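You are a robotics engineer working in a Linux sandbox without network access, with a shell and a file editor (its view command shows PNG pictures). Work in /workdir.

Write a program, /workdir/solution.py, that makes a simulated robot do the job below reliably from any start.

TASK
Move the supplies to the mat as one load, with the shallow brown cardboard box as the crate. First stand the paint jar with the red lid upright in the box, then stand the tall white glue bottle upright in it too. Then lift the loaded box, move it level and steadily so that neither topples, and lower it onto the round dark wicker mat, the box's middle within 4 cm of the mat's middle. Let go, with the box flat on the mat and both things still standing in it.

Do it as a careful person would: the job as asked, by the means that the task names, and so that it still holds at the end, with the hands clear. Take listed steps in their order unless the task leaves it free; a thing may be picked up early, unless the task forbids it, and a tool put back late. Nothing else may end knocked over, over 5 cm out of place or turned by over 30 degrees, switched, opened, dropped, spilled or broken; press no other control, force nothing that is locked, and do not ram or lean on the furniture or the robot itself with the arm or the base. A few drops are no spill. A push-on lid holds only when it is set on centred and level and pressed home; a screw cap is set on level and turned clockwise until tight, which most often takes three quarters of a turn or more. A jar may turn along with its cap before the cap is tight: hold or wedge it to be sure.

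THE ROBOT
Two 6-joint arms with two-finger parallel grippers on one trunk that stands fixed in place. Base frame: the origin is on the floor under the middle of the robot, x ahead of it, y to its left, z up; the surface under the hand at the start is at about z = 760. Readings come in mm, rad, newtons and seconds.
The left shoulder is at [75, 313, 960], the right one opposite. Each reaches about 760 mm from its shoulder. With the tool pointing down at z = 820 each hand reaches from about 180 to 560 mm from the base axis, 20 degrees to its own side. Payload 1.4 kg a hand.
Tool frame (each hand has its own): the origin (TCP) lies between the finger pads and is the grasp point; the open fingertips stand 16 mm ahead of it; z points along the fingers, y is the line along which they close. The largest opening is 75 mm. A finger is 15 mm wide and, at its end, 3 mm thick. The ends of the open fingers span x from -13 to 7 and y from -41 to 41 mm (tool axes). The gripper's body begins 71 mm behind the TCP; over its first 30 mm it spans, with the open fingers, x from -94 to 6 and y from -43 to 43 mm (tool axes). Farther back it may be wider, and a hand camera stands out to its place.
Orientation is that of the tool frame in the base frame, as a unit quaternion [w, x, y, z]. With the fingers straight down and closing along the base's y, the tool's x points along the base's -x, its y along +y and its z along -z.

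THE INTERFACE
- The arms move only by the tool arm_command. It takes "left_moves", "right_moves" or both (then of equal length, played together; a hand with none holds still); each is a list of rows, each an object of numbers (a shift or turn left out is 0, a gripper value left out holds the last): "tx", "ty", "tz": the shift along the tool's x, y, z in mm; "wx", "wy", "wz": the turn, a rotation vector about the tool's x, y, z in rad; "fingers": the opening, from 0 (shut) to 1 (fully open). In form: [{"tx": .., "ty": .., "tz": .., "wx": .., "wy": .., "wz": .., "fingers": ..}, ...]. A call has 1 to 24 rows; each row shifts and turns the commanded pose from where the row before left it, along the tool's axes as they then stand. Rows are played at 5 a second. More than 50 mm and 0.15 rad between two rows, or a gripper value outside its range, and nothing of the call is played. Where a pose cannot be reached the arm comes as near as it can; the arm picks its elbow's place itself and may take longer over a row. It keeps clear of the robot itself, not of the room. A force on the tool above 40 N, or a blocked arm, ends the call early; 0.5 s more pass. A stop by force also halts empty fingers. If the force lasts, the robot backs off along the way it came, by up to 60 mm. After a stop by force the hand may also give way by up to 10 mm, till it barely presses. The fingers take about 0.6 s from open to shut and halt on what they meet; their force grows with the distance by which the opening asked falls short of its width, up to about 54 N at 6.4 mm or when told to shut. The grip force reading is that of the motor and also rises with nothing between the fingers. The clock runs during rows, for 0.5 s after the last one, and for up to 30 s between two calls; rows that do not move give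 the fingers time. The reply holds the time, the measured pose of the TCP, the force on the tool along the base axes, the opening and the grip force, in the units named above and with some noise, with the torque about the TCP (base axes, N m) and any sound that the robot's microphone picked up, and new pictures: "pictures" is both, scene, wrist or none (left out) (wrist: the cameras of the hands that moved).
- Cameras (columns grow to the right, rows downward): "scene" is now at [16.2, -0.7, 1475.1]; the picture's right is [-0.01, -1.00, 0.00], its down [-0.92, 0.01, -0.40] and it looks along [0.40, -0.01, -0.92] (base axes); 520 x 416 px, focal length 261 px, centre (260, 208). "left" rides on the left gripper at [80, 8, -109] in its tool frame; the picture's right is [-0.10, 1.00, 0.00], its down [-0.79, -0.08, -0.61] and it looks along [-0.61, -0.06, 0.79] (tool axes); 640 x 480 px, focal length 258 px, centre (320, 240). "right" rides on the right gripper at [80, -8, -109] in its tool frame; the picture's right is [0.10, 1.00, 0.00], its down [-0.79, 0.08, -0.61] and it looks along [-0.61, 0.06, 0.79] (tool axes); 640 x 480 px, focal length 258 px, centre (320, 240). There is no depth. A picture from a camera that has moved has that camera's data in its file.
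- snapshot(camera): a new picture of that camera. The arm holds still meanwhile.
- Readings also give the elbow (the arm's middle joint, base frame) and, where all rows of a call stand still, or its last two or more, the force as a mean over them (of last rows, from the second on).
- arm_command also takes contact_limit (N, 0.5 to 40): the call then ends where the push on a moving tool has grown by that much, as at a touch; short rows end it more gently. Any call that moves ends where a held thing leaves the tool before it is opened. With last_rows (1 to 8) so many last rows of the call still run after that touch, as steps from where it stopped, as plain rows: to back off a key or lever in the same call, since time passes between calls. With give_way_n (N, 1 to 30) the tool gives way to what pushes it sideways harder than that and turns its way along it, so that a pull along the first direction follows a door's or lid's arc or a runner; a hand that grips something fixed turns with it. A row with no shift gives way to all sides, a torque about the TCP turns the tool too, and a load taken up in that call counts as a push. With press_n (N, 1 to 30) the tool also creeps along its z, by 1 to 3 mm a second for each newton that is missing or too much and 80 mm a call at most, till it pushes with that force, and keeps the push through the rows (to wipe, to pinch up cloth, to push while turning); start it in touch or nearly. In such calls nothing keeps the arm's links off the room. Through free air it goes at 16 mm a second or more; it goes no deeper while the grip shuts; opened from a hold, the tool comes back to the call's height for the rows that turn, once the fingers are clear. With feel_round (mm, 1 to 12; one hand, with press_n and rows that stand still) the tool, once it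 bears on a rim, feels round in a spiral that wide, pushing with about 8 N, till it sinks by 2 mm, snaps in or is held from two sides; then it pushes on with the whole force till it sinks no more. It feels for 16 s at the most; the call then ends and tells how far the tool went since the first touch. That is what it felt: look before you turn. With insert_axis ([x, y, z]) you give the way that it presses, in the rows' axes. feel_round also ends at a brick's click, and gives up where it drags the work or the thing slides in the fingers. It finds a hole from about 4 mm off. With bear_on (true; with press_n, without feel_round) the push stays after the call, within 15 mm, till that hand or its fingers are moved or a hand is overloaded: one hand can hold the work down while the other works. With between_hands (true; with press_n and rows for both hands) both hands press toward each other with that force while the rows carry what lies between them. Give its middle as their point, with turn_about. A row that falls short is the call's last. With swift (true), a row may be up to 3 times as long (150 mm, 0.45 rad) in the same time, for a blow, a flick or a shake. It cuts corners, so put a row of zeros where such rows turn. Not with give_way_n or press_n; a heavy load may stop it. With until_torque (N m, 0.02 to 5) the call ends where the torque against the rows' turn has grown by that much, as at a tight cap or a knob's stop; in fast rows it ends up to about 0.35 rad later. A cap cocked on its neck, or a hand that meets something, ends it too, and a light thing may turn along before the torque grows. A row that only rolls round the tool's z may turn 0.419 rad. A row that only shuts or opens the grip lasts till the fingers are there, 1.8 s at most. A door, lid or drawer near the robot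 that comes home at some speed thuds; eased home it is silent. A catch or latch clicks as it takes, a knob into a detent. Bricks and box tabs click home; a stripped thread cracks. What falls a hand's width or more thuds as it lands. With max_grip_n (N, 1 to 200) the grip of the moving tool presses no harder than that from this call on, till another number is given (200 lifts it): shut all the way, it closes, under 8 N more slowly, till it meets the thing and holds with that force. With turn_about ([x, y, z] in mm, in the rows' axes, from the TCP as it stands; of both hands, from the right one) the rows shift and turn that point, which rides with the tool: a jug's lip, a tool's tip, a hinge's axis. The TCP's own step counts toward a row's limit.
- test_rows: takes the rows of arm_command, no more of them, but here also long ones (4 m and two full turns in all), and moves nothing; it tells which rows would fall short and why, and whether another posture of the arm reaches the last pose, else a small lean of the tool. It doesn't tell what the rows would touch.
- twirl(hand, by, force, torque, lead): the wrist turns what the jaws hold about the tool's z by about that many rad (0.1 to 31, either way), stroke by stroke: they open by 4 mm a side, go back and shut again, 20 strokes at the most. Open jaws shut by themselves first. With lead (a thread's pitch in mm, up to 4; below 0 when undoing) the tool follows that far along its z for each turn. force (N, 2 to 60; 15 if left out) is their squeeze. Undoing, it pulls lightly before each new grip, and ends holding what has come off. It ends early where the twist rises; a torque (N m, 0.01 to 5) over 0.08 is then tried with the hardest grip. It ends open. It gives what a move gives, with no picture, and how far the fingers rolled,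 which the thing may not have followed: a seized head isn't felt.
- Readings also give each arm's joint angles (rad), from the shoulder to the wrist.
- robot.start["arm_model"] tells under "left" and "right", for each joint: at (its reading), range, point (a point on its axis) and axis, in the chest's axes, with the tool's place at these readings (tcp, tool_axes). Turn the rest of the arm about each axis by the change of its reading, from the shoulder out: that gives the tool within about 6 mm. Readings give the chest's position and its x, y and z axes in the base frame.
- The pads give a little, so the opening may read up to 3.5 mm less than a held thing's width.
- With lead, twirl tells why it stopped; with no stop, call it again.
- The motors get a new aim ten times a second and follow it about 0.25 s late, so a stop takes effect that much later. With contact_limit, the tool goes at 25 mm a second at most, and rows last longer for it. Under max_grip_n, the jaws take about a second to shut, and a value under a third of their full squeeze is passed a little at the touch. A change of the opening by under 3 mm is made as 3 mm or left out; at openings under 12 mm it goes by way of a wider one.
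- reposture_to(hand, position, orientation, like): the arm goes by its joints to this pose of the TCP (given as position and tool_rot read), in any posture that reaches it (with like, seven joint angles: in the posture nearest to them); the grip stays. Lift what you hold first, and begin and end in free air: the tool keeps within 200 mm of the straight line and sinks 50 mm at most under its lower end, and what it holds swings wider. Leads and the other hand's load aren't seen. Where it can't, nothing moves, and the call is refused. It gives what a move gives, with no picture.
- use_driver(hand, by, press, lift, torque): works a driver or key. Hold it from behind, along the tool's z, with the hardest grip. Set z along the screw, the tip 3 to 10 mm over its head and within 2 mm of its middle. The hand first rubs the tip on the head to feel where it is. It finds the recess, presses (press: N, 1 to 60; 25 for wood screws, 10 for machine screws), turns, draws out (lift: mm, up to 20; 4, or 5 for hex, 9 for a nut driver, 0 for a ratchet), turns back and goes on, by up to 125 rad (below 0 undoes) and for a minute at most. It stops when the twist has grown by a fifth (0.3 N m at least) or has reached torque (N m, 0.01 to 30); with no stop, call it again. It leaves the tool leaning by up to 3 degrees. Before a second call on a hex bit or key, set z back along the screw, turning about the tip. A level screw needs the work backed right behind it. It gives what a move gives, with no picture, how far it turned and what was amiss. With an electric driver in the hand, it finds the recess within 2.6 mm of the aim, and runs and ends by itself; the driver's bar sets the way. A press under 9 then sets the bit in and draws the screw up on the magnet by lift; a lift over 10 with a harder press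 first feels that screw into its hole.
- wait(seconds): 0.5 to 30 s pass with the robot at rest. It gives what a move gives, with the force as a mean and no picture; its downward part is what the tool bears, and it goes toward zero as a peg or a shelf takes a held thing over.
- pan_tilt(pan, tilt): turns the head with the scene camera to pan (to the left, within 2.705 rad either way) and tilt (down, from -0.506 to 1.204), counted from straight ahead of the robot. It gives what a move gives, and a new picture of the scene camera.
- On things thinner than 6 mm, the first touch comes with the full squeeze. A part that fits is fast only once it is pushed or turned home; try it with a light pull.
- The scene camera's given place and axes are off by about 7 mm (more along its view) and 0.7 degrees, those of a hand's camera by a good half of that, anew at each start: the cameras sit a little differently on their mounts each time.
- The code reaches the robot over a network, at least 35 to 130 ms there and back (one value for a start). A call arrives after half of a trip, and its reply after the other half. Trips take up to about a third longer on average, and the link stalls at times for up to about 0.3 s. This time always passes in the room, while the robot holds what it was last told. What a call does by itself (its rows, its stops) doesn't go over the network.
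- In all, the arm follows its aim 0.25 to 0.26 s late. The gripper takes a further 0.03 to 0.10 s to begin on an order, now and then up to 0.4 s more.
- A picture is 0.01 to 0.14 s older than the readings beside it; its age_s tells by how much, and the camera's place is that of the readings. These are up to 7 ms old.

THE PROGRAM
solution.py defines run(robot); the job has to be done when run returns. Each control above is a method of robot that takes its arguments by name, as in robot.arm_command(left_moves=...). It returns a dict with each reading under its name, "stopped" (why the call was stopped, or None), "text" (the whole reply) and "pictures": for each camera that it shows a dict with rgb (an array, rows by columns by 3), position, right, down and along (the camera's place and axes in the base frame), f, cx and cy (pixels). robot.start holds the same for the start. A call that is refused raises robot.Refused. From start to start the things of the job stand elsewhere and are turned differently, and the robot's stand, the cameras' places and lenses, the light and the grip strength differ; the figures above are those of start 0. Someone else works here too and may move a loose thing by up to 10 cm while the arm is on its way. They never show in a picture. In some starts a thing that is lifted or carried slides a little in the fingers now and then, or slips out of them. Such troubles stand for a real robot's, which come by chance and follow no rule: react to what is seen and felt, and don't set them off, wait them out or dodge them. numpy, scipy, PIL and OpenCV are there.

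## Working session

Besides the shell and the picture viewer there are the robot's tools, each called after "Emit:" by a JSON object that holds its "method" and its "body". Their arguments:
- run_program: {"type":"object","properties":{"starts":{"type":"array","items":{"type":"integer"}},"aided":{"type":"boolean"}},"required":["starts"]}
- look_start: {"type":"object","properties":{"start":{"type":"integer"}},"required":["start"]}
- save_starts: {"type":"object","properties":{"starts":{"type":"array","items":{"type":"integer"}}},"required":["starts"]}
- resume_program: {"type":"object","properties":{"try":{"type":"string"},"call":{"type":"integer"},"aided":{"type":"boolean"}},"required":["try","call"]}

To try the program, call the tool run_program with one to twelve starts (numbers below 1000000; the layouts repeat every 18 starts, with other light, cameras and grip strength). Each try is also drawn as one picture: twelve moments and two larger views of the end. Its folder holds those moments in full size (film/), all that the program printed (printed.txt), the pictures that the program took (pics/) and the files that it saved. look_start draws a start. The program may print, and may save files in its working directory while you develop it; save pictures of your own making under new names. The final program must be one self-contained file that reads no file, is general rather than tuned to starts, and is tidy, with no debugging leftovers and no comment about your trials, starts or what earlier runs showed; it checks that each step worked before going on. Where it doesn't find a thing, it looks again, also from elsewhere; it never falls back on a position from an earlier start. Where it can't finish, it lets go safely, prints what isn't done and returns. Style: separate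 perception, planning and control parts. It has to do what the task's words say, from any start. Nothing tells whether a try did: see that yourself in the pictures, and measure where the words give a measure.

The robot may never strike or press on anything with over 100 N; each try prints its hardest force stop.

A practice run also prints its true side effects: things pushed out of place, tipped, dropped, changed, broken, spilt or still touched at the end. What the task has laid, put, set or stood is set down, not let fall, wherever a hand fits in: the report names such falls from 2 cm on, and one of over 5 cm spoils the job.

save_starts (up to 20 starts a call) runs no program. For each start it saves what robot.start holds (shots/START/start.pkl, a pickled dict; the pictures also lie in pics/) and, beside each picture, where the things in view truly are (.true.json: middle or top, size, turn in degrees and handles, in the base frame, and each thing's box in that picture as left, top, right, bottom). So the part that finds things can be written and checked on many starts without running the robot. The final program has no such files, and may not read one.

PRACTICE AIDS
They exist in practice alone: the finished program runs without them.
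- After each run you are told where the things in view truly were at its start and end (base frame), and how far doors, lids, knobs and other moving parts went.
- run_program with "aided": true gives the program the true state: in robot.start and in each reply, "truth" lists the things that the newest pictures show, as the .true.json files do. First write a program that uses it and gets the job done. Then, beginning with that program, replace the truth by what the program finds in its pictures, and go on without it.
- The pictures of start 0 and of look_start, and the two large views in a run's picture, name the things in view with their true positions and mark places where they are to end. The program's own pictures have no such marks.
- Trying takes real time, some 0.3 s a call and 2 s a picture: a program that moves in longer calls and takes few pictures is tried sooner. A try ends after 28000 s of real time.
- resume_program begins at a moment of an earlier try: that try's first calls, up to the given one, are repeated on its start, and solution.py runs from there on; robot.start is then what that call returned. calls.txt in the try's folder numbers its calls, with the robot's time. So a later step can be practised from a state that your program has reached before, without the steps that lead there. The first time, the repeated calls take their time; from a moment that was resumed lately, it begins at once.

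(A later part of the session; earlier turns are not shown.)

View /workdir/view/a.png

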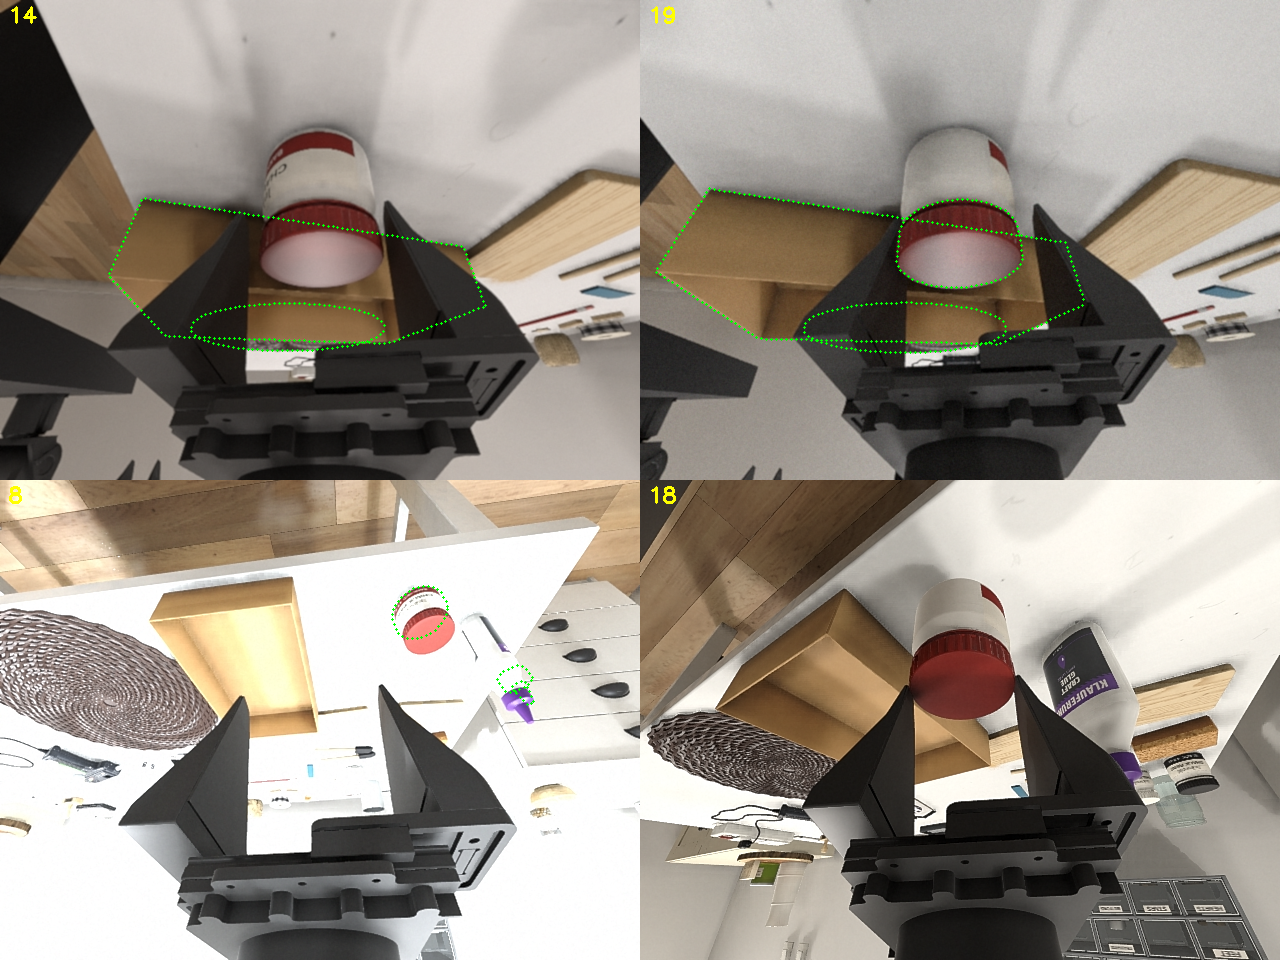

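```bash
cd /workdir && ls && cat tools/build.sh && cat src/a_head.py && cat src/b_perception.py
```

```text
__pycache__
pics
runs
shots
solution.py
src
start0
tools
view
#!/bin/bash
cd /workdir
cat src/a_head.py src/b_perception.py src/c_planning.py src/d_control.py src/e_job.py > view/final.py
if [ "$1" = final ]; then cp view/final.py solution.py; else cat view/final.py tools/dev_tail.py > solution.py; fi
python -m py_compile solution.py && wc -l view/final.py
"""Stand the paint jar and the glue bottle in the box, then carry the box onto the mat.

The head camera finds the four things. Each hand then fits their known outlines in its own
pictures, which tells both where they are and where the hand truly is. The left hand loads
the box; the right hand pinches a long wall and carries it. After every step, and after
anything unexpected, the table is surveyed again and the next step follows from what is seen.

Lengths are in mm, angles in rad, and a pose is a 4 x 4 matrix in the base frame.
"""

from dataclasses import dataclass, field
from itertools import product

import cv2
import numpy as np
from scipy.linalg import block_diag
from scipy.spatial.transform import Rotation

TABLE_Z = 760.0
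DEG = np.pi / 180


class Setback(Exception):
    """A step did not go as planned; the job goes on from a fresh look."""


# ======================================================================================
# Geometry
# ======================================================================================

def rotation(vector):
    return cv2.Rodrigues(np.asarray(vector, float))[0]


def make_pose(place, axes=None):
    pose = np.eye(4)
    pose[:3, 3] = place
    if axes is not None:
        pose[:3, :3] = axes
    return pose


def transform(pose, points):
    return np.asarray(points, float) @ pose[:3, :3].T + pose[:3, 3]


def inverse(pose):
    return make_pose(-pose[:3, :3].T @ pose[:3, 3], pose[:3, :3].T)


def nudged(pose, step):
    """The pose shifted by step[:3] and turned about its own origin by step[3:]."""
    return make_pose(pose[:3, 3] + step[:3], rotation(step[3:]) @ pose[:3, :3])


def step_between(start, end):
    turn = Rotation.from_matrix(end[:3, :3] @ start[:3, :3].T).as_rotvec()
    return np.r_[end[:3, 3] - start[:3, 3], turn]


def raised(pose, height):
    return make_pose(pose[:3, 3] + [0, 0, height], pose[:3, :3])


def at_height(pose, z):
    return raised(pose, z - pose[2, 3])


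def distance(a, b):
    return float(np.linalg.norm(a[:3, 3] - b[:3, 3]))


def heading(pose):
    return float(np.arctan2(pose[1, 0], pose[0, 0]))


def lean(pose):
    """The angle between a thing's own up and the vertical."""
    return float(np.arccos(np.clip(pose[2, 2], -1, 1)))


def upright(place, yaw=0.0):
    return make_pose(place, rotation([0, 0, yaw]))


def tool_pose(place, yaw, tilt):
    """A hand whose fingers point down, tilted forward toward the direction yaw."""
    return make_pose(place, rotation([0, 0, yaw]) @ rotation([0, np.pi - tilt, 0]))


def ring(radius, z, count=40):
    angle = np.arange(count) * 2 * np.pi / count
    return np.c_[radius * np.cos(angle), radius * np.sin(angle), np.full(count, float(z))]


def rings(*profile, count=40):
    return np.vstack([ring(radius, z, count) for radius, z in profile])


def grid(xs, ys, zs):
    return np.array(list(product(xs, ys, zs)), float)


def without(things, *names):
    return {name: value for name, value in things.items() if name not in names}


# ======================================================================================
# The things, each in its own frame with the origin under the middle of its foot
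# ======================================================================================

@dataclass
class Shape:
    """What a thing looks like."""
    parts: list                # (colour, corners of a convex part, roughness of its edge)
    solid: np.ndarray = None   # corners of all of it, for what it hides
    colour: str = None         # the colour by which a search knows it
    inside: np.ndarray = None  # points that must show that colour ...
    low: np.ndarray = None     # ... and pairs of points around it, one of which must not
    high: np.ndarray = None
    pitch: float = 6.0         # spacing of the places tried in a search
    yaws: tuple = (0.0,)


BOX_HALF = np.array([140.0, 85.0])
BOX_HEIGHT, BOX_FLOOR, BOX_WALL = 60.0, 4.0, 3.0
MAT_RADIUS, MAT_HEIGHT = 195.0, 8.0
PROFILES = {  # (radius, z); the oval bottle is taken at its widest
    "jar": [(31, 0), (31, 68)],
    "bottle": [(33, 0), (33, 100), (13, 131), (14.5, 148), (7, 150), (3, 175)],
}
WEIGHTS = {"jar": 2.0, "bottle": 2.8, "box": 0.8}  # newtons
CENTRES = {"jar": (0, 0, 34), "bottle": (0, 0, 60), "box": (0, 0, 18)}
SUPPLIES = ("jar", "bottle")


def box_border(margin, z):
    x, y = BOX_HALF + margin
    return np.r_[grid(np.linspace(-120, 120, 6), (-y, y), [z]),
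                 grid((-x, x), np.linspace(-65, 65, 4), [z])]


BOX_CORNERS = grid((-140, 140), (-85, 85), (0, BOX_HEIGHT))
MAT_CORNERS = rings((MAT_RADIUS, 1), (MAT_RADIUS, 6), count=64)
SHAPES = {
    "box": Shape(
        [("card", BOX_CORNERS, 0.3)], BOX_CORNERS, "card",
        np.r_[box_border(-14, BOX_HEIGHT), grid((-70, 0, 70), (-25, 25), [BOX_HEIGHT])],
        box_border(22, 0), box_border(22, BOX_HEIGHT),
        pitch=14.0, yaws=tuple(np.arange(-90, 90, 6) * DEG)),
    "mat": Shape(
        [("dim", MAT_CORNERS, 2.5)], MAT_CORNERS, "wicker",
        ring(175, 6, 24), ring(220, 0, 24), ring(220, 8, 24), pitch=12.0),
    "jar": Shape(
        [("red", rings((30.3, 53), (30.3, 68)), 0.3)], rings(*PROFILES["jar"]), "red",
        np.r_[ring(20, 68, 8), [[0, 0, 68]]], ring(44, 53, 10), ring(44, 68, 10)),
    "bottle": Shape(
        [("purple", rings((14.4, 132.8), (14.4, 147.7), count=24), 0.3),
         ("purple", rings((7.2, 150), (3.2, 175), count=12), 0.3)],
        rings(*PROFILES["bottle"], count=16), "purple",
        np.r_[ring(7, 141, 4), grid([0], [0], (148, 157, 165))],
        np.r_[ring(27, 133, 8), grid([0], [0], (198, 206, 214))],
        np.r_[ring(27, 148, 8), grid([0], [0], (198, 206, 214))], pitch=4.0),
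}

FULL_OPENING = 75.0
FINGER = np.array([  # corners of one finger in the tool frame, y counted outward from its pad
    [6.4, 0, 15], [6.5, 2.5, 14.8], [-4.7, 0, 14.6], [6.5, 7, -11.1], [-21, 0, -4],
    [6.5, 23.1, -50], [6.5, 23, -70.7], [-65, 0, -72]])


def finger_corners(opening):
    return [FINGER * [1, side, 1] + [0, side * opening / 2, 0] for side in (-1, 1)]


# ======================================================================================
# Perception
# ======================================================================================

def ramp(value, zero, one):
    return np.clip((value - zero) / (one - zero), 0, 1)


def sample(image, pixels):
    flat = np.clip(pixels, -1e4, 1e4).astype(np.float32)
    return cv2.remap(image, flat[..., 0], flat[..., 1], cv2.INTER_LINEAR,
                     borderMode=cv2.BORDER_REPLICATE)


class View:
    """One picture: its camera, and for each tell-tale colour how well every pixel shows it."""

    def __init__(self, picture):
        u, _, vt = np.linalg.svd(np.array([picture[k] for k in ("right", "down", "along")]).T)
        self.camera = make_pose(picture["position"], u @ vt)
        self.focal = picture["f"]
        self.centre = np.array([picture["cx"], picture["cy"]]) - 0.5
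        self.size = np.array(picture["rgb"].shape[1::-1])
        self.colour = self._balanced(picture["rgb"].astype(np.float32))
        self.shows = self._classified(self.colour)
        self.blocked = np.zeros(self.size[::-1], np.uint8)  # by the hand or what it holds

    @staticmethod
    def _balanced(rgb):
        """The picture relative to its own white, taken from the brighter grey pixels."""
        pixels = rgb[::3, ::3].reshape(-1, 3) + 1
        grey = pixels[(pixels.max(1) < 251) & (pixels.min(1) > 0.72 * pixels.max(1))]
        grey = grey if len(grey) > 100 else pixels
        white = np.median(grey[grey.sum(1) >= np.median(grey.sum(1))], axis=0)
        return (cv2.GaussianBlur(rgb, (0, 0), 0.7) + 3) / (white + 3)

    @staticmethod
    def _classified(colour):
        def ratios(image):
            red, green, blue = np.moveaxis(np.log(image), 2, 0)
            return red - green, green - blue, image.mean(2)

        rg, gb, light = ratios(colour)
        soft_rg, soft_gb, soft_light = ratios(cv2.GaussianBlur(colour, (0, 0), 2))
        lit = ramp(light, 0.06, 0.1)
        return {
            "card": (ramp(gb, 0.18, 0.3) * ramp(rg, 0.08, 0.15) * ramp(rg - gb, 0.2, 0.05)
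                     * ramp(light, 0.1, 0.16)),
            "red": ramp(rg - np.abs(gb), 0.15, 0.4) * lit,
            "purple": ramp(-gb, 0.14, 0.35) * ramp(rg, 0.04, 0.15) * lit,
            "wicker": (ramp(light, 0.75, 0.55) * ramp(soft_light, 0.1, 0.15)
                       * ramp(soft_rg, 0.03, 0.08) * ramp(soft_rg, 0.4, 0.3)
                       * ramp(np.abs(soft_gb), 0.22, 0.15)),
            "dim": ramp(light, 0.65, 0.48) * ramp(np.abs(soft_gb), 0.22, 0.15),
            "dark": -np.log(light + 0.05),
        }

    def project(self, points):
        """The pixels of points in the base frame, and their depths."""
        local = transform(inverse(self.camera), points)
        depth = local[..., 2]
        return local[..., :2] / np.maximum(depth, 1)[..., None] * self.focal + self.centre, depth

    def contains(self, pixels, margin=4):
        return ((pixels > margin) & (pixels < self.size - 1 - margin)).all(-1)

    def paint(self, mask, corners, border=5):
        """Mark in the mask what a convex solid covers."""
        pixels, depth = self.project(corners)
        if (depth > 10).sum() >= 3:
            hull = cv2.convexHull(np.rint(pixels[depth > 10].clip(-5e3, 5e3)).astype(np.int32))
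            cv2.fillConvexPoly(mask, hull, 1)
            cv2.polylines(mask, [hull], True, 1, border)

    def outline(self, corners, gap=4.0):
        """Points along the silhouette of a convex solid, and its outward normals there."""
        pixels, depth = self.project(corners)
        ahead = np.flatnonzero(depth > 10)
        if len(ahead) < 3:
            return np.zeros((0, 3)), np.zeros((0, 2))
        first = ahead[cv2.convexHull(pixels[ahead].astype(np.float32), returnPoints=False)[:, 0]]
        second = np.roll(first, -1)
        along = pixels[second] - pixels[first]
        length = np.linalg.norm(along, axis=1) + 1e-9
        normals = np.c_[along[:, 1], -along[:, 0]] / length[:, None]
        normals *= np.sign(((pixels[first] - pixels[first].mean(0)) * normals).sum())
        travelled = np.r_[0, np.cumsum(length)]
        marks = np.arange(gap / 2, travelled[-1], gap)
        side = np.searchsorted(travelled, marks) - 1
        share = (marks - travelled[side]) / length[side]
        a, b = first[side], second[side]
        share = (share * depth[a] / (share * depth[a] + (1 - share) * depth[b]))[:, None]
        return corners[a] * (1 - share) + corners[b] * share, normals[side]

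    def edges(self, colour, pixels, normals, reach):
        """Where the colour ends near each pixel, sought along its normal, and if it does."""
        def line(middle, offsets):
            return middle[:, None] + offsets[None, :, None] * normals[:, None]

        offsets = np.arange(-reach - 4, reach + 5.0)
        shown = sample(self.shows[colour], line(pixels, offsets))
        drop = (shown[:, :-8] + shown[:, 1:-7] + shown[:, 2:-6]
                - shown[:, 6:-2] - shown[:, 7:-1] - shown[:, 8:]) / 3
        drop += 0.1 * (shown[:, 3:-5] - shown[:, 5:-3])
        offsets = offsets[4:-4]
        best = np.argmax(drop * (1 - 0.3 * np.abs(offsets) / reach), axis=1)
        rough = pixels + offsets[best, None] * normals

        fine = np.arange(-3, 3.01, 0.5)
        profile = sample(self.colour, line(rough, fine))
        change = np.einsum("ijk,ik->ij", np.diff(profile, axis=1), profile[:, -1] - profile[:, 0])
        weight = np.maximum(change, 0) ** 3 + 1e-12
        shift = weight @ (fine[1:] + fine[:-1]) / 2 / weight.sum(1)
        return rough + shift[:, None] * normals, drop[np.arange(len(best)), best] > 0.5


@dataclass
class Body:
    """A shape to be fitted in a picture, starting from where it is believed to be."""
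    shape: Shape
    pose: np.ndarray
    doubt: np.ndarray          # how far its shift and turn may be off
    hidden_by: list = field(default_factory=list)
    visible: int = 0           # points of its outline that are in view
    matched: int = 0           # those that lie on an edge of its colour

    @property
    def found(self):
        return self.matched >= max(4, 0.6 * self.visible - 2)


def doubt(across, up=0.0, tilt=0.0, yaw=0.0):
    return np.diag(np.array([across, across, up, tilt, tilt, yaw], float))


def trace(view, body, reach):
    """Pair points of a body's outline with edges in the picture."""
    hidden = view.blocked.copy()
    for other in body.hidden_by:
        view.paint(hidden, transform(other.pose, other.shape.solid))
    body.visible = 0
    pairs = []
    for colour, corners, roughness in body.shape.parts:
        covered = hidden.copy()
        for other_colour, other, _ in body.shape.parts:
            if other_colour == colour and other is not corners:
                view.paint(covered, transform(body.pose, other), border=1)
        points, normals = view.outline(transform(body.pose, corners))
        pixels, depth = view.project(points)
        clear = view.contains(pixels)
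        if clear.any():
            clear &= sample(covered, (pixels + normals)[None])[0] == 0
        if not clear.any():
            continue
        body.visible += int(clear.sum())
        edge, good = view.edges(colour, pixels[clear], normals[clear], reach)
        good &= view.contains(edge) & (sample(hidden, edge[None])[0] == 0)
        slack = np.hypot(1, roughness * view.focal / depth[clear])
        local = transform(inverse(body.pose), points[clear])
        pairs.append(np.c_[local, normals[clear], edge, slack][good])
    return np.vstack(pairs + [np.zeros((0, 8))])


def misfit(view, body, pairs):
    """How far each traced point lies from its edge, and how that changes as it moves."""
    points, normals, slack = transform(body.pose, pairs[:, :3]), pairs[:, 3:5], pairs[:, 7]
    pixels, depth = view.project(points)
    error = ((pixels - pairs[:, 5:7]) * normals).sum(1) / slack
    slope = np.c_[view.focal * normals, -((pixels - view.centre) * normals).sum(1)]
    return points, error, slope @ view.camera[:3, :3].T / (np.maximum(depth, 1) * slack)[:, None]


def align(view, camera_doubt, bodies, reaches):
    """Move the camera and the bodies, within their doubts, until outlines and edges agree."""
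    spread = block_diag(camera_doubt, *(body.doubt for body in bodies))
    camera, poses = view.camera, [body.pose for body in bodies]
    state = np.zeros(len(spread))
    for reach in reaches:
        traces = [trace(view, body, reach) for body in bodies]
        for turn in range(4):
            scale = max(reach / (3 + 1.2 * turn), 0.6)
            normal, pull = np.eye(len(state)), state.copy()
            for index, (body, pairs) in enumerate(zip(bodies, traces), 1):
                points, error, slope = misfit(view, body, pairs)
                rows = np.zeros((len(error), len(state)))
                rows[:, 6 * index:6 * index + 6] = np.c_[
                    slope, np.cross(points - body.pose[:3, 3], slope)]
                rows[:, :6] = -np.c_[slope, np.cross(points - view.camera[:3, 3], slope)]
                rows = rows @ spread
                weight = 1 / (1 + (error / scale) ** 2) / (2 * scale) ** 2
                normal += rows.T @ (rows * weight[:, None])
                pull += rows.T @ (weight * error)
                body.matched = int((np.abs(error) < 1.5).sum())
            state -= np.linalg.solve(normal, pull)
            steps = (spread @ state).reshape(-1, 6)
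            view.camera = nudged(camera, steps[0])
            for body, pose, step in zip(bodies, poses, steps[1:]):
                body.pose = nudged(pose, step)


def search(view, shape, xs, ys, z):
    """The upright pose within the x and y ranges at which a shape shows best, and how well."""
    places = grid(np.arange(*xs, shape.pitch), np.arange(*ys, shape.pitch), [z])
    shows = view.shows[shape.colour] * (view.blocked == 0)
    shows = cv2.GaussianBlur(shows.astype(np.float32), (0, 0), 0.8)

    def probe(points, yaw):
        pixels, depth = view.project(places[:, None] + points @ rotation([0, 0, yaw]).T)
        column, row = np.moveaxis(np.clip(np.rint(pixels), 0, view.size - 1).astype(int), 2, 0)
        return shows[row, column] * (view.contains(pixels, 0) & (depth > 10))

    best, best_score = None, -1.0
    for yaw in shape.yaws:
        around = np.minimum(probe(shape.low, yaw), probe(shape.high, yaw))
        score = probe(shape.inside, yaw).mean(1) - around.mean(1)
        if score.max() > best_score:
            best, best_score = upright(places[score.argmax()], yaw), float(score.max())
    return best, best_score


def fit_fingers(view, tool, opening):
    """The tool's pose as its camera sees the fingers, and how many points bear that out."""
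    parts = [("dark", corners[span], 0.1) for corners in finger_corners(opening)
             for span in (slice(0, 5), slice(3, 8))]
    body = Body(Shape(parts), tool, doubt(4, 4))
    align(view, doubt(0), [body], (18, 10, 5, 3, 3))
    return (body.pose, body.matched) if body.matched >= 80 else (tool, 0)


def mask_gripper(view, tool, opening):
    for corners in finger_corners(opening) + [grid((-94, 8), (-46, 46), (-62, -100))]:
        view.paint(view.blocked, transform(tool, corners))


def fit_load(view, tool, held):
    """How the held things have slid between the pads, as a pose in the tool frame, or None."""
    parts = [(colour, transform(pose, corners), roughness)
             for name, pose in held.items() for colour, corners, roughness in SHAPES[name].parts]
    play = np.diag([4, 1, 5, 0.3 * DEG, 2 * DEG, 0.3 * DEG])
    for reaches in ((8, 5, 3, 3), (40, 28, 18, 10, 5, 3)):
        body = Body(Shape(parts), tool, block_diag(tool[:3, :3], tool[:3, :3]) @ play)
        align(view, doubt(0), [body], reaches)
        if body.found:
            return inverse(tool) @ body.pose
    return None


def in_box(things, name):
    return bool((np.abs(transform(inverse(things["box"]), things[name][:3, 3])[:2])
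                 < BOX_HALF).all())


def share_on_mat(things, name):
    """How much of a thing's foot lies over the mat."""
    if "mat" not in things or name == "mat":
        return 0.0
    foot = transform(things[name], box_border(-10, 0) if name == "box" else ring(20, 0, 8))
    return float((np.linalg.norm((foot - things["mat"][:3, 3])[:, :2], axis=1) < MAT_RADIUS).mean())


def rested(things, name):
    """A thing's pose, put at the height of what it stands on."""
    if name in SUPPLIES and "box" in things and in_box(things, name):
        return at_height(things[name], things["box"][2, 3] + BOX_FLOOR)
    share = share_on_mat(things, name)
    return at_height(things[name], TABLE_Z + MAT_HEIGHT * (0 if share == 0 else max(share, 0.5)))


def bodies_of(view, things, across):
    """The things as bodies to fit, each with its doubt and with those that may hide it."""
    bodies = {}
    for name, pose in things.items():
        unsure = doubt(across, yaw=2 * DEG * (name == "box"))
        if 0 < share_on_mat(things, name) < 1 or lean(pose) > 0.5 * DEG:
            unsure += doubt(0, 3, 2 * DEG)
        bodies[name] = Body(SHAPES[name], pose, unsure)

    def rank(name):
        away = np.linalg.norm((things[name] - view.camera)[:2, 3])
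        return {"mat": 2, "box": 1}.get(name, 0), away

    for name, body in bodies.items():
        body.hidden_by = [bodies[other] for other in things if rank(other) < rank(name)]
    return bodies


def seek(view, things, name, span=None):
    """Search a picture for one thing, around its last place or all over the table."""
    xs, ys, z = (150, 760), (-620, 640), TABLE_Z
    if span:
        x, y, z = things[name][:3, 3]
        xs, ys = (x - span, x + span), (y - span, y + span)
    pose, score = search(view, SHAPES[name], xs, ys, z)
    partly_seen = span and name not in SUPPLIES
    if score < (0.15 if partly_seen else 0.5):
        return None
    things = {**things, name: pose}
    things[name] = rested(things, name)
    body = bodies_of(view, things, 12)[name]
    align(view, doubt(0), [body], (14, 8, 5, 3))
    sure = body.matched >= max(50, 0.75 * body.visible) if partly_seen else body.found
    return body.pose if sure else None


def fit_things(view, camera_doubt, things, rough=False):
    """Fit the camera and the things to a picture; a rough camera goes by the big things first."""
    bodies = bodies_of(view, things, 4)
    if rough:
        align(view, camera_doubt, list(without(bodies, *SUPPLIES).values()), (36, 24, 12, 6))
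    align(view, camera_doubt, list(bodies.values()), (14, 8, 5, 3, 3))
    return bodies


def observe(view, camera_doubt, things, rough=False):
    """The things that a picture shows, at their places; one that has moved is sought anew."""
    camera = view.camera
    bodies = fit_things(view, camera_doubt, things, rough)
    strays = [name for name, body in bodies.items() if body.visible >= 8 and not body.found]
    if strays:
        view.camera = camera
        steady = without(things, *strays)
        fit_things(view, camera_doubt, steady, rough)
        for name in strays:
            pose = seek(view, things, name, span=130)
            if pose is not None:
                steady[name] = pose
        bodies = fit_things(view, camera_doubt, steady)
    return {name: body.pose for name, body in bodies.items() if body.found}
```

```bash
cd /workdir && cat src/c_planning.py && cat src/d_control.py
```

```text
# ======================================================================================
# Planning
# ======================================================================================

TRAVEL_Z = 1015.0     # a hand at this height passes over everything
ROOM = 25.0           # wanted between the hand, or what it holds, and anything else
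GRASP_HEIGHTS = {"jar": 52.0, "bottle": 148.0, "box": 36.0}
TILTS = {"jar": (20, 15, 25, 30, 10, 35, 40), "bottle": (20, 25, 30, 15, 35, 40, 50, 60),
         "box": (25, 20, 30, 15, 34)}
SWINGS = np.array([0, -15, 15, -30, 30, -45, 45, -60, 60, -80, 80]) * DEG
SLOTS = {"jar": (-60, -8, BOX_FLOOR), "bottle": (42, 14, BOX_FLOOR)}  # they balance each other
COLUMNS = {"jar": [(31, 68)],  # (radius, height)
           "bottle": [(33, 108), (26, 122), (15, 150), (7, 175)]}
PINCH_OPENING = 38.0
BOX_LIFT = 30.0


class Chain:
    """The joints of one arm."""

    JOINTS = [0, 1, 3, 4, 5, 6]
    WEIGHING = np.array([1, 1, 1, 100, 100, 100.0])  # mm that one rad counts for

    def __init__(self, start, side):
        model = start["arm_model"][side]
        chest = make_pose(start["chest position"], np.array(start["chest axes"]).T)
        self.home = np.array(model["at"])[self.JOINTS]
        self.low, self.high = np.array(model["range"])[self.JOINTS].T + [[0.04], [-0.04]]
        self.low[2] += 0.3  # the elbow is never stretched right out
        self.points = transform(chest, np.array(model["point"])[self.JOINTS])
        self.axes = np.array(model["axis"])[self.JOINTS] @ chest[:3, :3].T
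        self.tool = chest @ make_pose(model["tcp"], np.array(model["tool_axes"]).T)
        self.tool[:3, :3] = Rotation.from_matrix(self.tool[:3, :3]).as_matrix()

    def forward(self, joints):
        """The tool's pose, and how it shifts and turns with each joint."""
        pose, points, axes = np.eye(4), [], []
        for point, axis, angle in zip(self.points, self.axes, joints - self.home):
            points.append(transform(pose, point))
            axes.append(pose[:3, :3] @ axis)
            turn = rotation(axis * angle)
            pose = pose @ make_pose(point - turn @ point, turn)
        pose = pose @ self.tool
        return pose, np.c_[np.cross(axes, pose[:3, 3] - points), axes].T

    def solve(self, goal, joints, bounded=True):
        """The joint angles that come nearest to a pose, and by how much they miss it."""
        low, high = (self.low, self.high) if bounded else (-np.inf, np.inf)
        for _ in range(30):
            pose, slopes = self.forward(joints)
            error = step_between(pose, goal) * self.WEIGHING
            slopes = slopes * self.WEIGHING[:, None]
            pull = slopes.T @ error
            slopes[:, ((joints <= low) & (pull < 0)) | ((joints >= high) & (pull > 0))] = 0
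            step = np.linalg.solve(slopes.T @ slopes + 30 * np.eye(6), slopes.T @ error)
            size = np.abs(step).max()
            joints = np.clip(joints + step * min(1, 0.4 / (size + 1e-9)), low, high)
            if size < 1e-4:
                break
        return joints, float(np.linalg.norm(error))

    def ease(self, pose):
        """At least 1 where the arm reaches a pose in comfort, below 0 where it does not."""
        joints, miss = self.solve(pose, self.home)
        return min((joints - self.low).min(), (self.high - joints).min()) / 0.15 - miss

    def bearing(self, place):
        x, y, _ = place - self.points[0]
        return float(np.arctan2(y, x))

    def between(self, start, end, share):
        """A pose on the way that swings about the shoulder from one pose to another."""
        pose = nudged(start, share * step_between(start, end))
        ends = [start[:3, 3], end[:3, 3]]
        bearing = np.interp(share, (0, 1), [self.bearing(place) for place in ends])
        radius = np.interp(share, (0, 1), np.linalg.norm((ends - self.points[0])[:, :2], axis=1))
        pose[:2, 3] = self.points[0, :2] + radius * np.array([np.cos(bearing), np.sin(bearing)])
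        return pose


def hand_points(opening):
    """Points all over the hand, in the tool frame: fingers, body, wrist and camera."""
    fingers = [(corners[:, None] + corners[None]).reshape(-1, 3) / 2
               for corners in finger_corners(opening)]
    across = np.linspace(-94, 6, 5)
    return np.vstack(fingers + [
        grid(across, np.linspace(-43, 43, 5), (-71, -101)),
        grid(across, np.linspace(-50, 50, 5), (-125, -155)),
        grid((35, 60, 80, 100), (-26, 0, 26), (-92, -126))])


def clearance(points, things):
    """The distance from the points to the nearest wall or supply."""
    gaps = [np.inf]
    for name, pose in things.items():
        local = transform(inverse(pose), points)
        if name == "box":
            beyond = np.abs(local[:, :2]) - BOX_HALF + BOX_WALL / 2
            aside = np.linalg.norm(np.maximum(beyond, 0), axis=1) - np.minimum(beyond.max(1), 0)
            gaps.append(np.hypot(aside, np.maximum(local[:, 2] - BOX_HEIGHT, 0)).min())
        for radius, height in COLUMNS.get(name, ()):
            aside = np.maximum(np.linalg.norm(local[:, :2], axis=1) - radius, 0)
            gaps.append(np.hypot(aside, np.maximum(local[:, 2] - height, 0)).min())
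    return float(min(gaps))


def workable(candidates, margins):
    """The candidates whose margins all reach 1, in order; failing those, the best above 0."""
    best, best_margin = None, 0.0
    for candidate in candidates:
        margin = 1.0
        for value in margins(candidate):
            margin = min(margin, value)
            if margin < 1 and margin <= best_margin:
                break
        if margin >= 1:
            yield candidate
        if margin > best_margin:
            best, best_margin = candidate, margin
    if 0 < best_margin < 1:
        yield best


def plan_grasps(chain, things, name):
    """Poses of the hand on a supply, in the supply's frame: the best one for each tilt."""
    points, others = hand_points(FULL_OPENING), without(things, name)
    spot = transform(things[name], [0, 0, GRASP_HEIGHTS[name]])

    def margins(tool):
        yield clearance(transform(tool, points), others) / ROOM
        yield chain.ease(tool)
        yield chain.ease(raised(tool, 90))

    best = [next(workable((tool_pose(spot, chain.bearing(spot) + swing, tilt * DEG)
                           for swing in SWINGS), margins), None) for tilt in TILTS[name]]
    return [inverse(things[name]) @ tool
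            for tool in workable((tool for tool in best if tool is not None), margins)]


def plan_place(chain, things, name, grasps):
    """One of the grasps, and the pose in the box's frame at which it can stand the supply."""
    box, others = things["box"], without(things, name)
    points = hand_points(FULL_OPENING)
    shifts = grid(np.arange(-120, 121, 20), (0, 20, -20), [0])
    slots = SLOTS[name] + shifts[np.argsort(np.linalg.norm(shifts, axis=1), kind="stable")]

    def candidates():
        for slot in slots[np.abs(slots[:, 0]) < BOX_HALF[0] - 45]:
            bearing = chain.bearing(transform(box, slot)) - heading(box)
            for grasp, swing in product(grasps, SWINGS[:5]):
                yield grasp, upright(slot, bearing + swing - np.arctan2(-grasp[0, 1], grasp[1, 1]))

    def margins(candidate):
        grasp, place = candidate
        tool = box @ place @ grasp
        yield clearance(transform(box @ place, SHAPES[name].solid), others) / ROOM
        yield clearance(transform(tool, points), others) / ROOM
        yield chain.ease(tool)
        yield chain.ease(raised(tool, 90))

    return next(workable(candidates(), margins), None)


def plan_route(chain, things, name, grasp, start, end):
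    """The lowest free way for a held supply: tool poses over its start, midway and its end."""
    points = np.vstack([hand_points(FULL_OPENING), transform(inverse(grasp), SHAPES[name].solid)])
    others = without(things, name)

    def candidates():
        for height, swerve in product((90, 110, 140, 175, 210), (0, -50, 50, -100, 100)):
            first, last = (raised(pose, TABLE_Z + height - pose[2, 3]) @ grasp
                           for pose in (start, end))
            middle = chain.between(first, last, 0.5)
            bearing = chain.bearing(middle[:3, 3])
            middle[:2, 3] += swerve * np.array([np.cos(bearing), np.sin(bearing)])
            yield first, middle, last

    def margins(route):
        for a, b in zip(route, route[1:]):
            for share in np.linspace(0, 1, 10):
                yield clearance(transform(chain.between(a, b, share), points), others) / ROOM
        for pose in route:
            yield chain.ease(pose) + 1

    return next(workable(candidates(), margins), None)


def weight_of(things, names):
    """The weight of some things together, and where it acts."""
    weights = [WEIGHTS[name] for name in names]
    centres = [transform(things[name], CENTRES[name]) for name in names]
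    return sum(weights), np.average(centres, axis=0, weights=weights)


def plan_pinch(chain, things, wall, goal):
    """The hand's pose on a long wall (wall = -1: the right one), in the box's frame."""
    box, points = things["box"], hand_points(PINCH_OPENING)
    balance = transform(inverse(box), weight_of(things, ("box",) + SUPPLIES)[1])[0]

    def candidates():
        for shift, tilt in product((0, -12, 12, -25, 25, -40), TILTS["box"]):
            spot = [balance + shift, wall * (BOX_HALF[1] - BOX_WALL / 2), GRASP_HEIGHTS["box"]]
            yield tool_pose(spot, 0, tilt * DEG)

    def margins(pinch):
        yield clearance(transform(box @ pinch, points), without(things, "box")) / (0.6 * ROOM)
        for pose in (box, goal):
            yield chain.ease(raised(pose, BOX_LIFT) @ pinch)

    return next(workable(candidates(), margins), None)


# ======================================================================================
# Control
# ======================================================================================

STILL = {"tx": 0.0}


class Arm:
    """One arm, moved in true poses although its joints are soft and its readings biased."""

    STIFFNESS = np.array([80, 80, 80, 10, 10, 10]) * 1e3              # N mm per rad
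    FRICTION = np.array([0.003, 0.008, 0.006, 0.005, 0.005, 0.004])   # rad of lag
    ROW_TIME = 0.2

    def __init__(self, robot, side):
        self.robot, self.side = robot, side
        self.chain = Chain(robot.start, side)
        self.bias = np.zeros(6)       # the step from the pose read to the true pose
        self.mount = None             # the camera in the tool frame ...
        self.mount_proof = -np.inf    # ... and how many points of the fingers bore that out
        self.weight = 0.0             # of what the hand holds ...
        self.weight_at = np.zeros(3)  # ... and where it acts, in the tool frame
        self.borne = 0.0              # how much of that weight the arm is told to bear
        self.trim = np.zeros((2, 6))  # learnt joint offsets: always, and for a borne weight
        self._take(robot.start)
        self.command = self.read

    @property
    def pose(self):
        return nudged(self.read, self.bias)

    def _take(self, reply):
        def reading(key):
            return reply[f"{self.side}_{key}"]

        w, x, y, z = reading("tool_rot")
        self.read = make_pose(reading("position"), Rotation.from_quat([x, y, z, w]).as_matrix())
        self.joints = self.chain.solve(
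            self.read, np.array(reading("joint angles"))[Chain.JOINTS], bounded=False)[0]
        self.width, self.squeeze = reading("width"), reading("gripper_force")

    def _offset(self, joints, borne):
        """What has to be added to the joint angles for the arm to come to rest at them."""
        pose, slopes = self.chain.forward(joints)
        lift = np.array([0, 0, self.weight])
        torques = slopes.T @ np.r_[lift, np.cross(pose[:3, :3] @ self.weight_at, lift)]
        return self.trim[0] + borne * (self.trim[1] + torques / self.STIFFNESS)

    def _lag(self):
        """How far the joints trail their command, apart from what is known to hold them back."""
        aim = self.chain.solve(self.command, self.joints, bounded=False)[0]
        return aim - self.joints - self._offset(self.joints, self.borne)

    def _play(self, rows, **options):
        for first in range(0, len(rows), 24):
            reply = self.robot.arm_command(
                **{f"{self.side}_moves": rows[first:first + 24]}, **options)
            self._take(reply)
            if reply["stopped"] or "out of reach" in reply["text"]:
                self.command = self.read
                raise Setback(reply["stopped"] or f"the {self.side} hand fell short")
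        return reply

    def _rows_to(self, aim):
        local = step_between(np.eye(4), inverse(self.command) @ aim)
        count = int(max(np.linalg.norm(local[:3]) / 49, np.linalg.norm(local[3:]) / 0.145)) + 1
        rows = []
        for _ in range(count):
            rows.append(dict(zip(("tx", "ty", "tz", "wx", "wy", "wz"), (local / count).tolist())))
            local[:3] = local[:3] @ rotation(local[3:] / count)
        self.command = aim
        return rows

    def move(self, goal, speed=200.0, borne=None, touching=False):
        """Go smoothly to a true pose, and meanwhile take up or give away the held weight."""
        borne = self.borne if borne is None else borne
        start, end = self.read, nudged(goal, -self.bias)
        length = max(distance(start, end), 330 * np.linalg.norm(step_between(start, end)[3:]),
                     10 * self.weight * abs(borne - self.borne))
        count = max(int(np.ceil(1.5 * length / speed / self.ROW_TIME)), 3)
        joints, lag = self.joints, self._lag()
        drag = np.clip(lag, -self.FRICTION, self.FRICTION)
        strain = lag - drag
        rows = []
        for time in np.arange(1, count + 1) / count:
            share = time * time * (3 - 2 * time)
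            before, joints = joints, self.chain.solve(
                self.chain.between(start, end, share), joints)[0]
            drag = np.clip(drag + 2 * (joints - before), -self.FRICTION, self.FRICTION)
            offset = self._offset(joints, self.borne + share * (borne - self.borne))
            rows += self._rows_to(
                self.chain.forward(joints + offset + drag + (1 - share) * strain)[0])
        self.borne = borne
        self._play(rows + [STILL])
        if not touching:
            lag = self._lag()
            self.trim[int(borne > 0)] += lag - np.clip(lag, -self.FRICTION, self.FRICTION)

    def is_at(self, goal, within, angle=1.5 * DEG):
        step = step_between(self.pose, goal)
        return np.linalg.norm(step[:3]) < within and np.linalg.norm(step[3:]) < angle

    def rise(self):
        if self.pose[2, 3] < TRAVEL_Z - 10:
            self.move(at_height(self.pose, TRAVEL_Z))

    def touch_down(self):
        """Sink in small steps, bearing no weight, until the hand no longer follows."""
        for _ in range(12):
            before = self.pose[2, 3]
            self.move(raised(self.pose, -6), 30, borne=0, touching=True)
            if before - self.pose[2, 3] < 2:
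                break

    def relax(self):
        """Stop pushing on whatever the hand touches."""
        self.borne = 0.0
        self._play(self._rows_to(self.chain.forward(self.joints + self.trim[0])[0]) + [STILL])

    def wait(self, seconds):
        self._take(self.robot.wait(seconds=seconds))

    def grip(self, opening, force=200):
        self._play([{"fingers": opening / FULL_OPENING}] + [STILL] * 2, max_grip_n=force)

    def expect_weight(self, weight, centre):
        self.weight, self.weight_at = weight, transform(inverse(self.pose), centre)
        self.trim[1] = 0

    def view(self):
        """A new picture of the hand's camera, placed where the hand is believed to be."""
        view = View(self._play([STILL], pictures="wrist")["pictures"][self.side])
        if self.squeeze < 10:
            tool, proof = fit_fingers(view, self.read, self.width)
            if proof > self.mount_proof + 10:
                self.mount, self.mount_proof = inverse(tool) @ view.camera, proof
        view.camera = self.pose @ self.mount
        mask_gripper(view, self.pose, self.width)
        return view

    def correct(self, view):
        """Take over the hand's true pose from its fitted camera."""
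        self.bias = step_between(self.read, view.camera @ inverse(self.mount))
```

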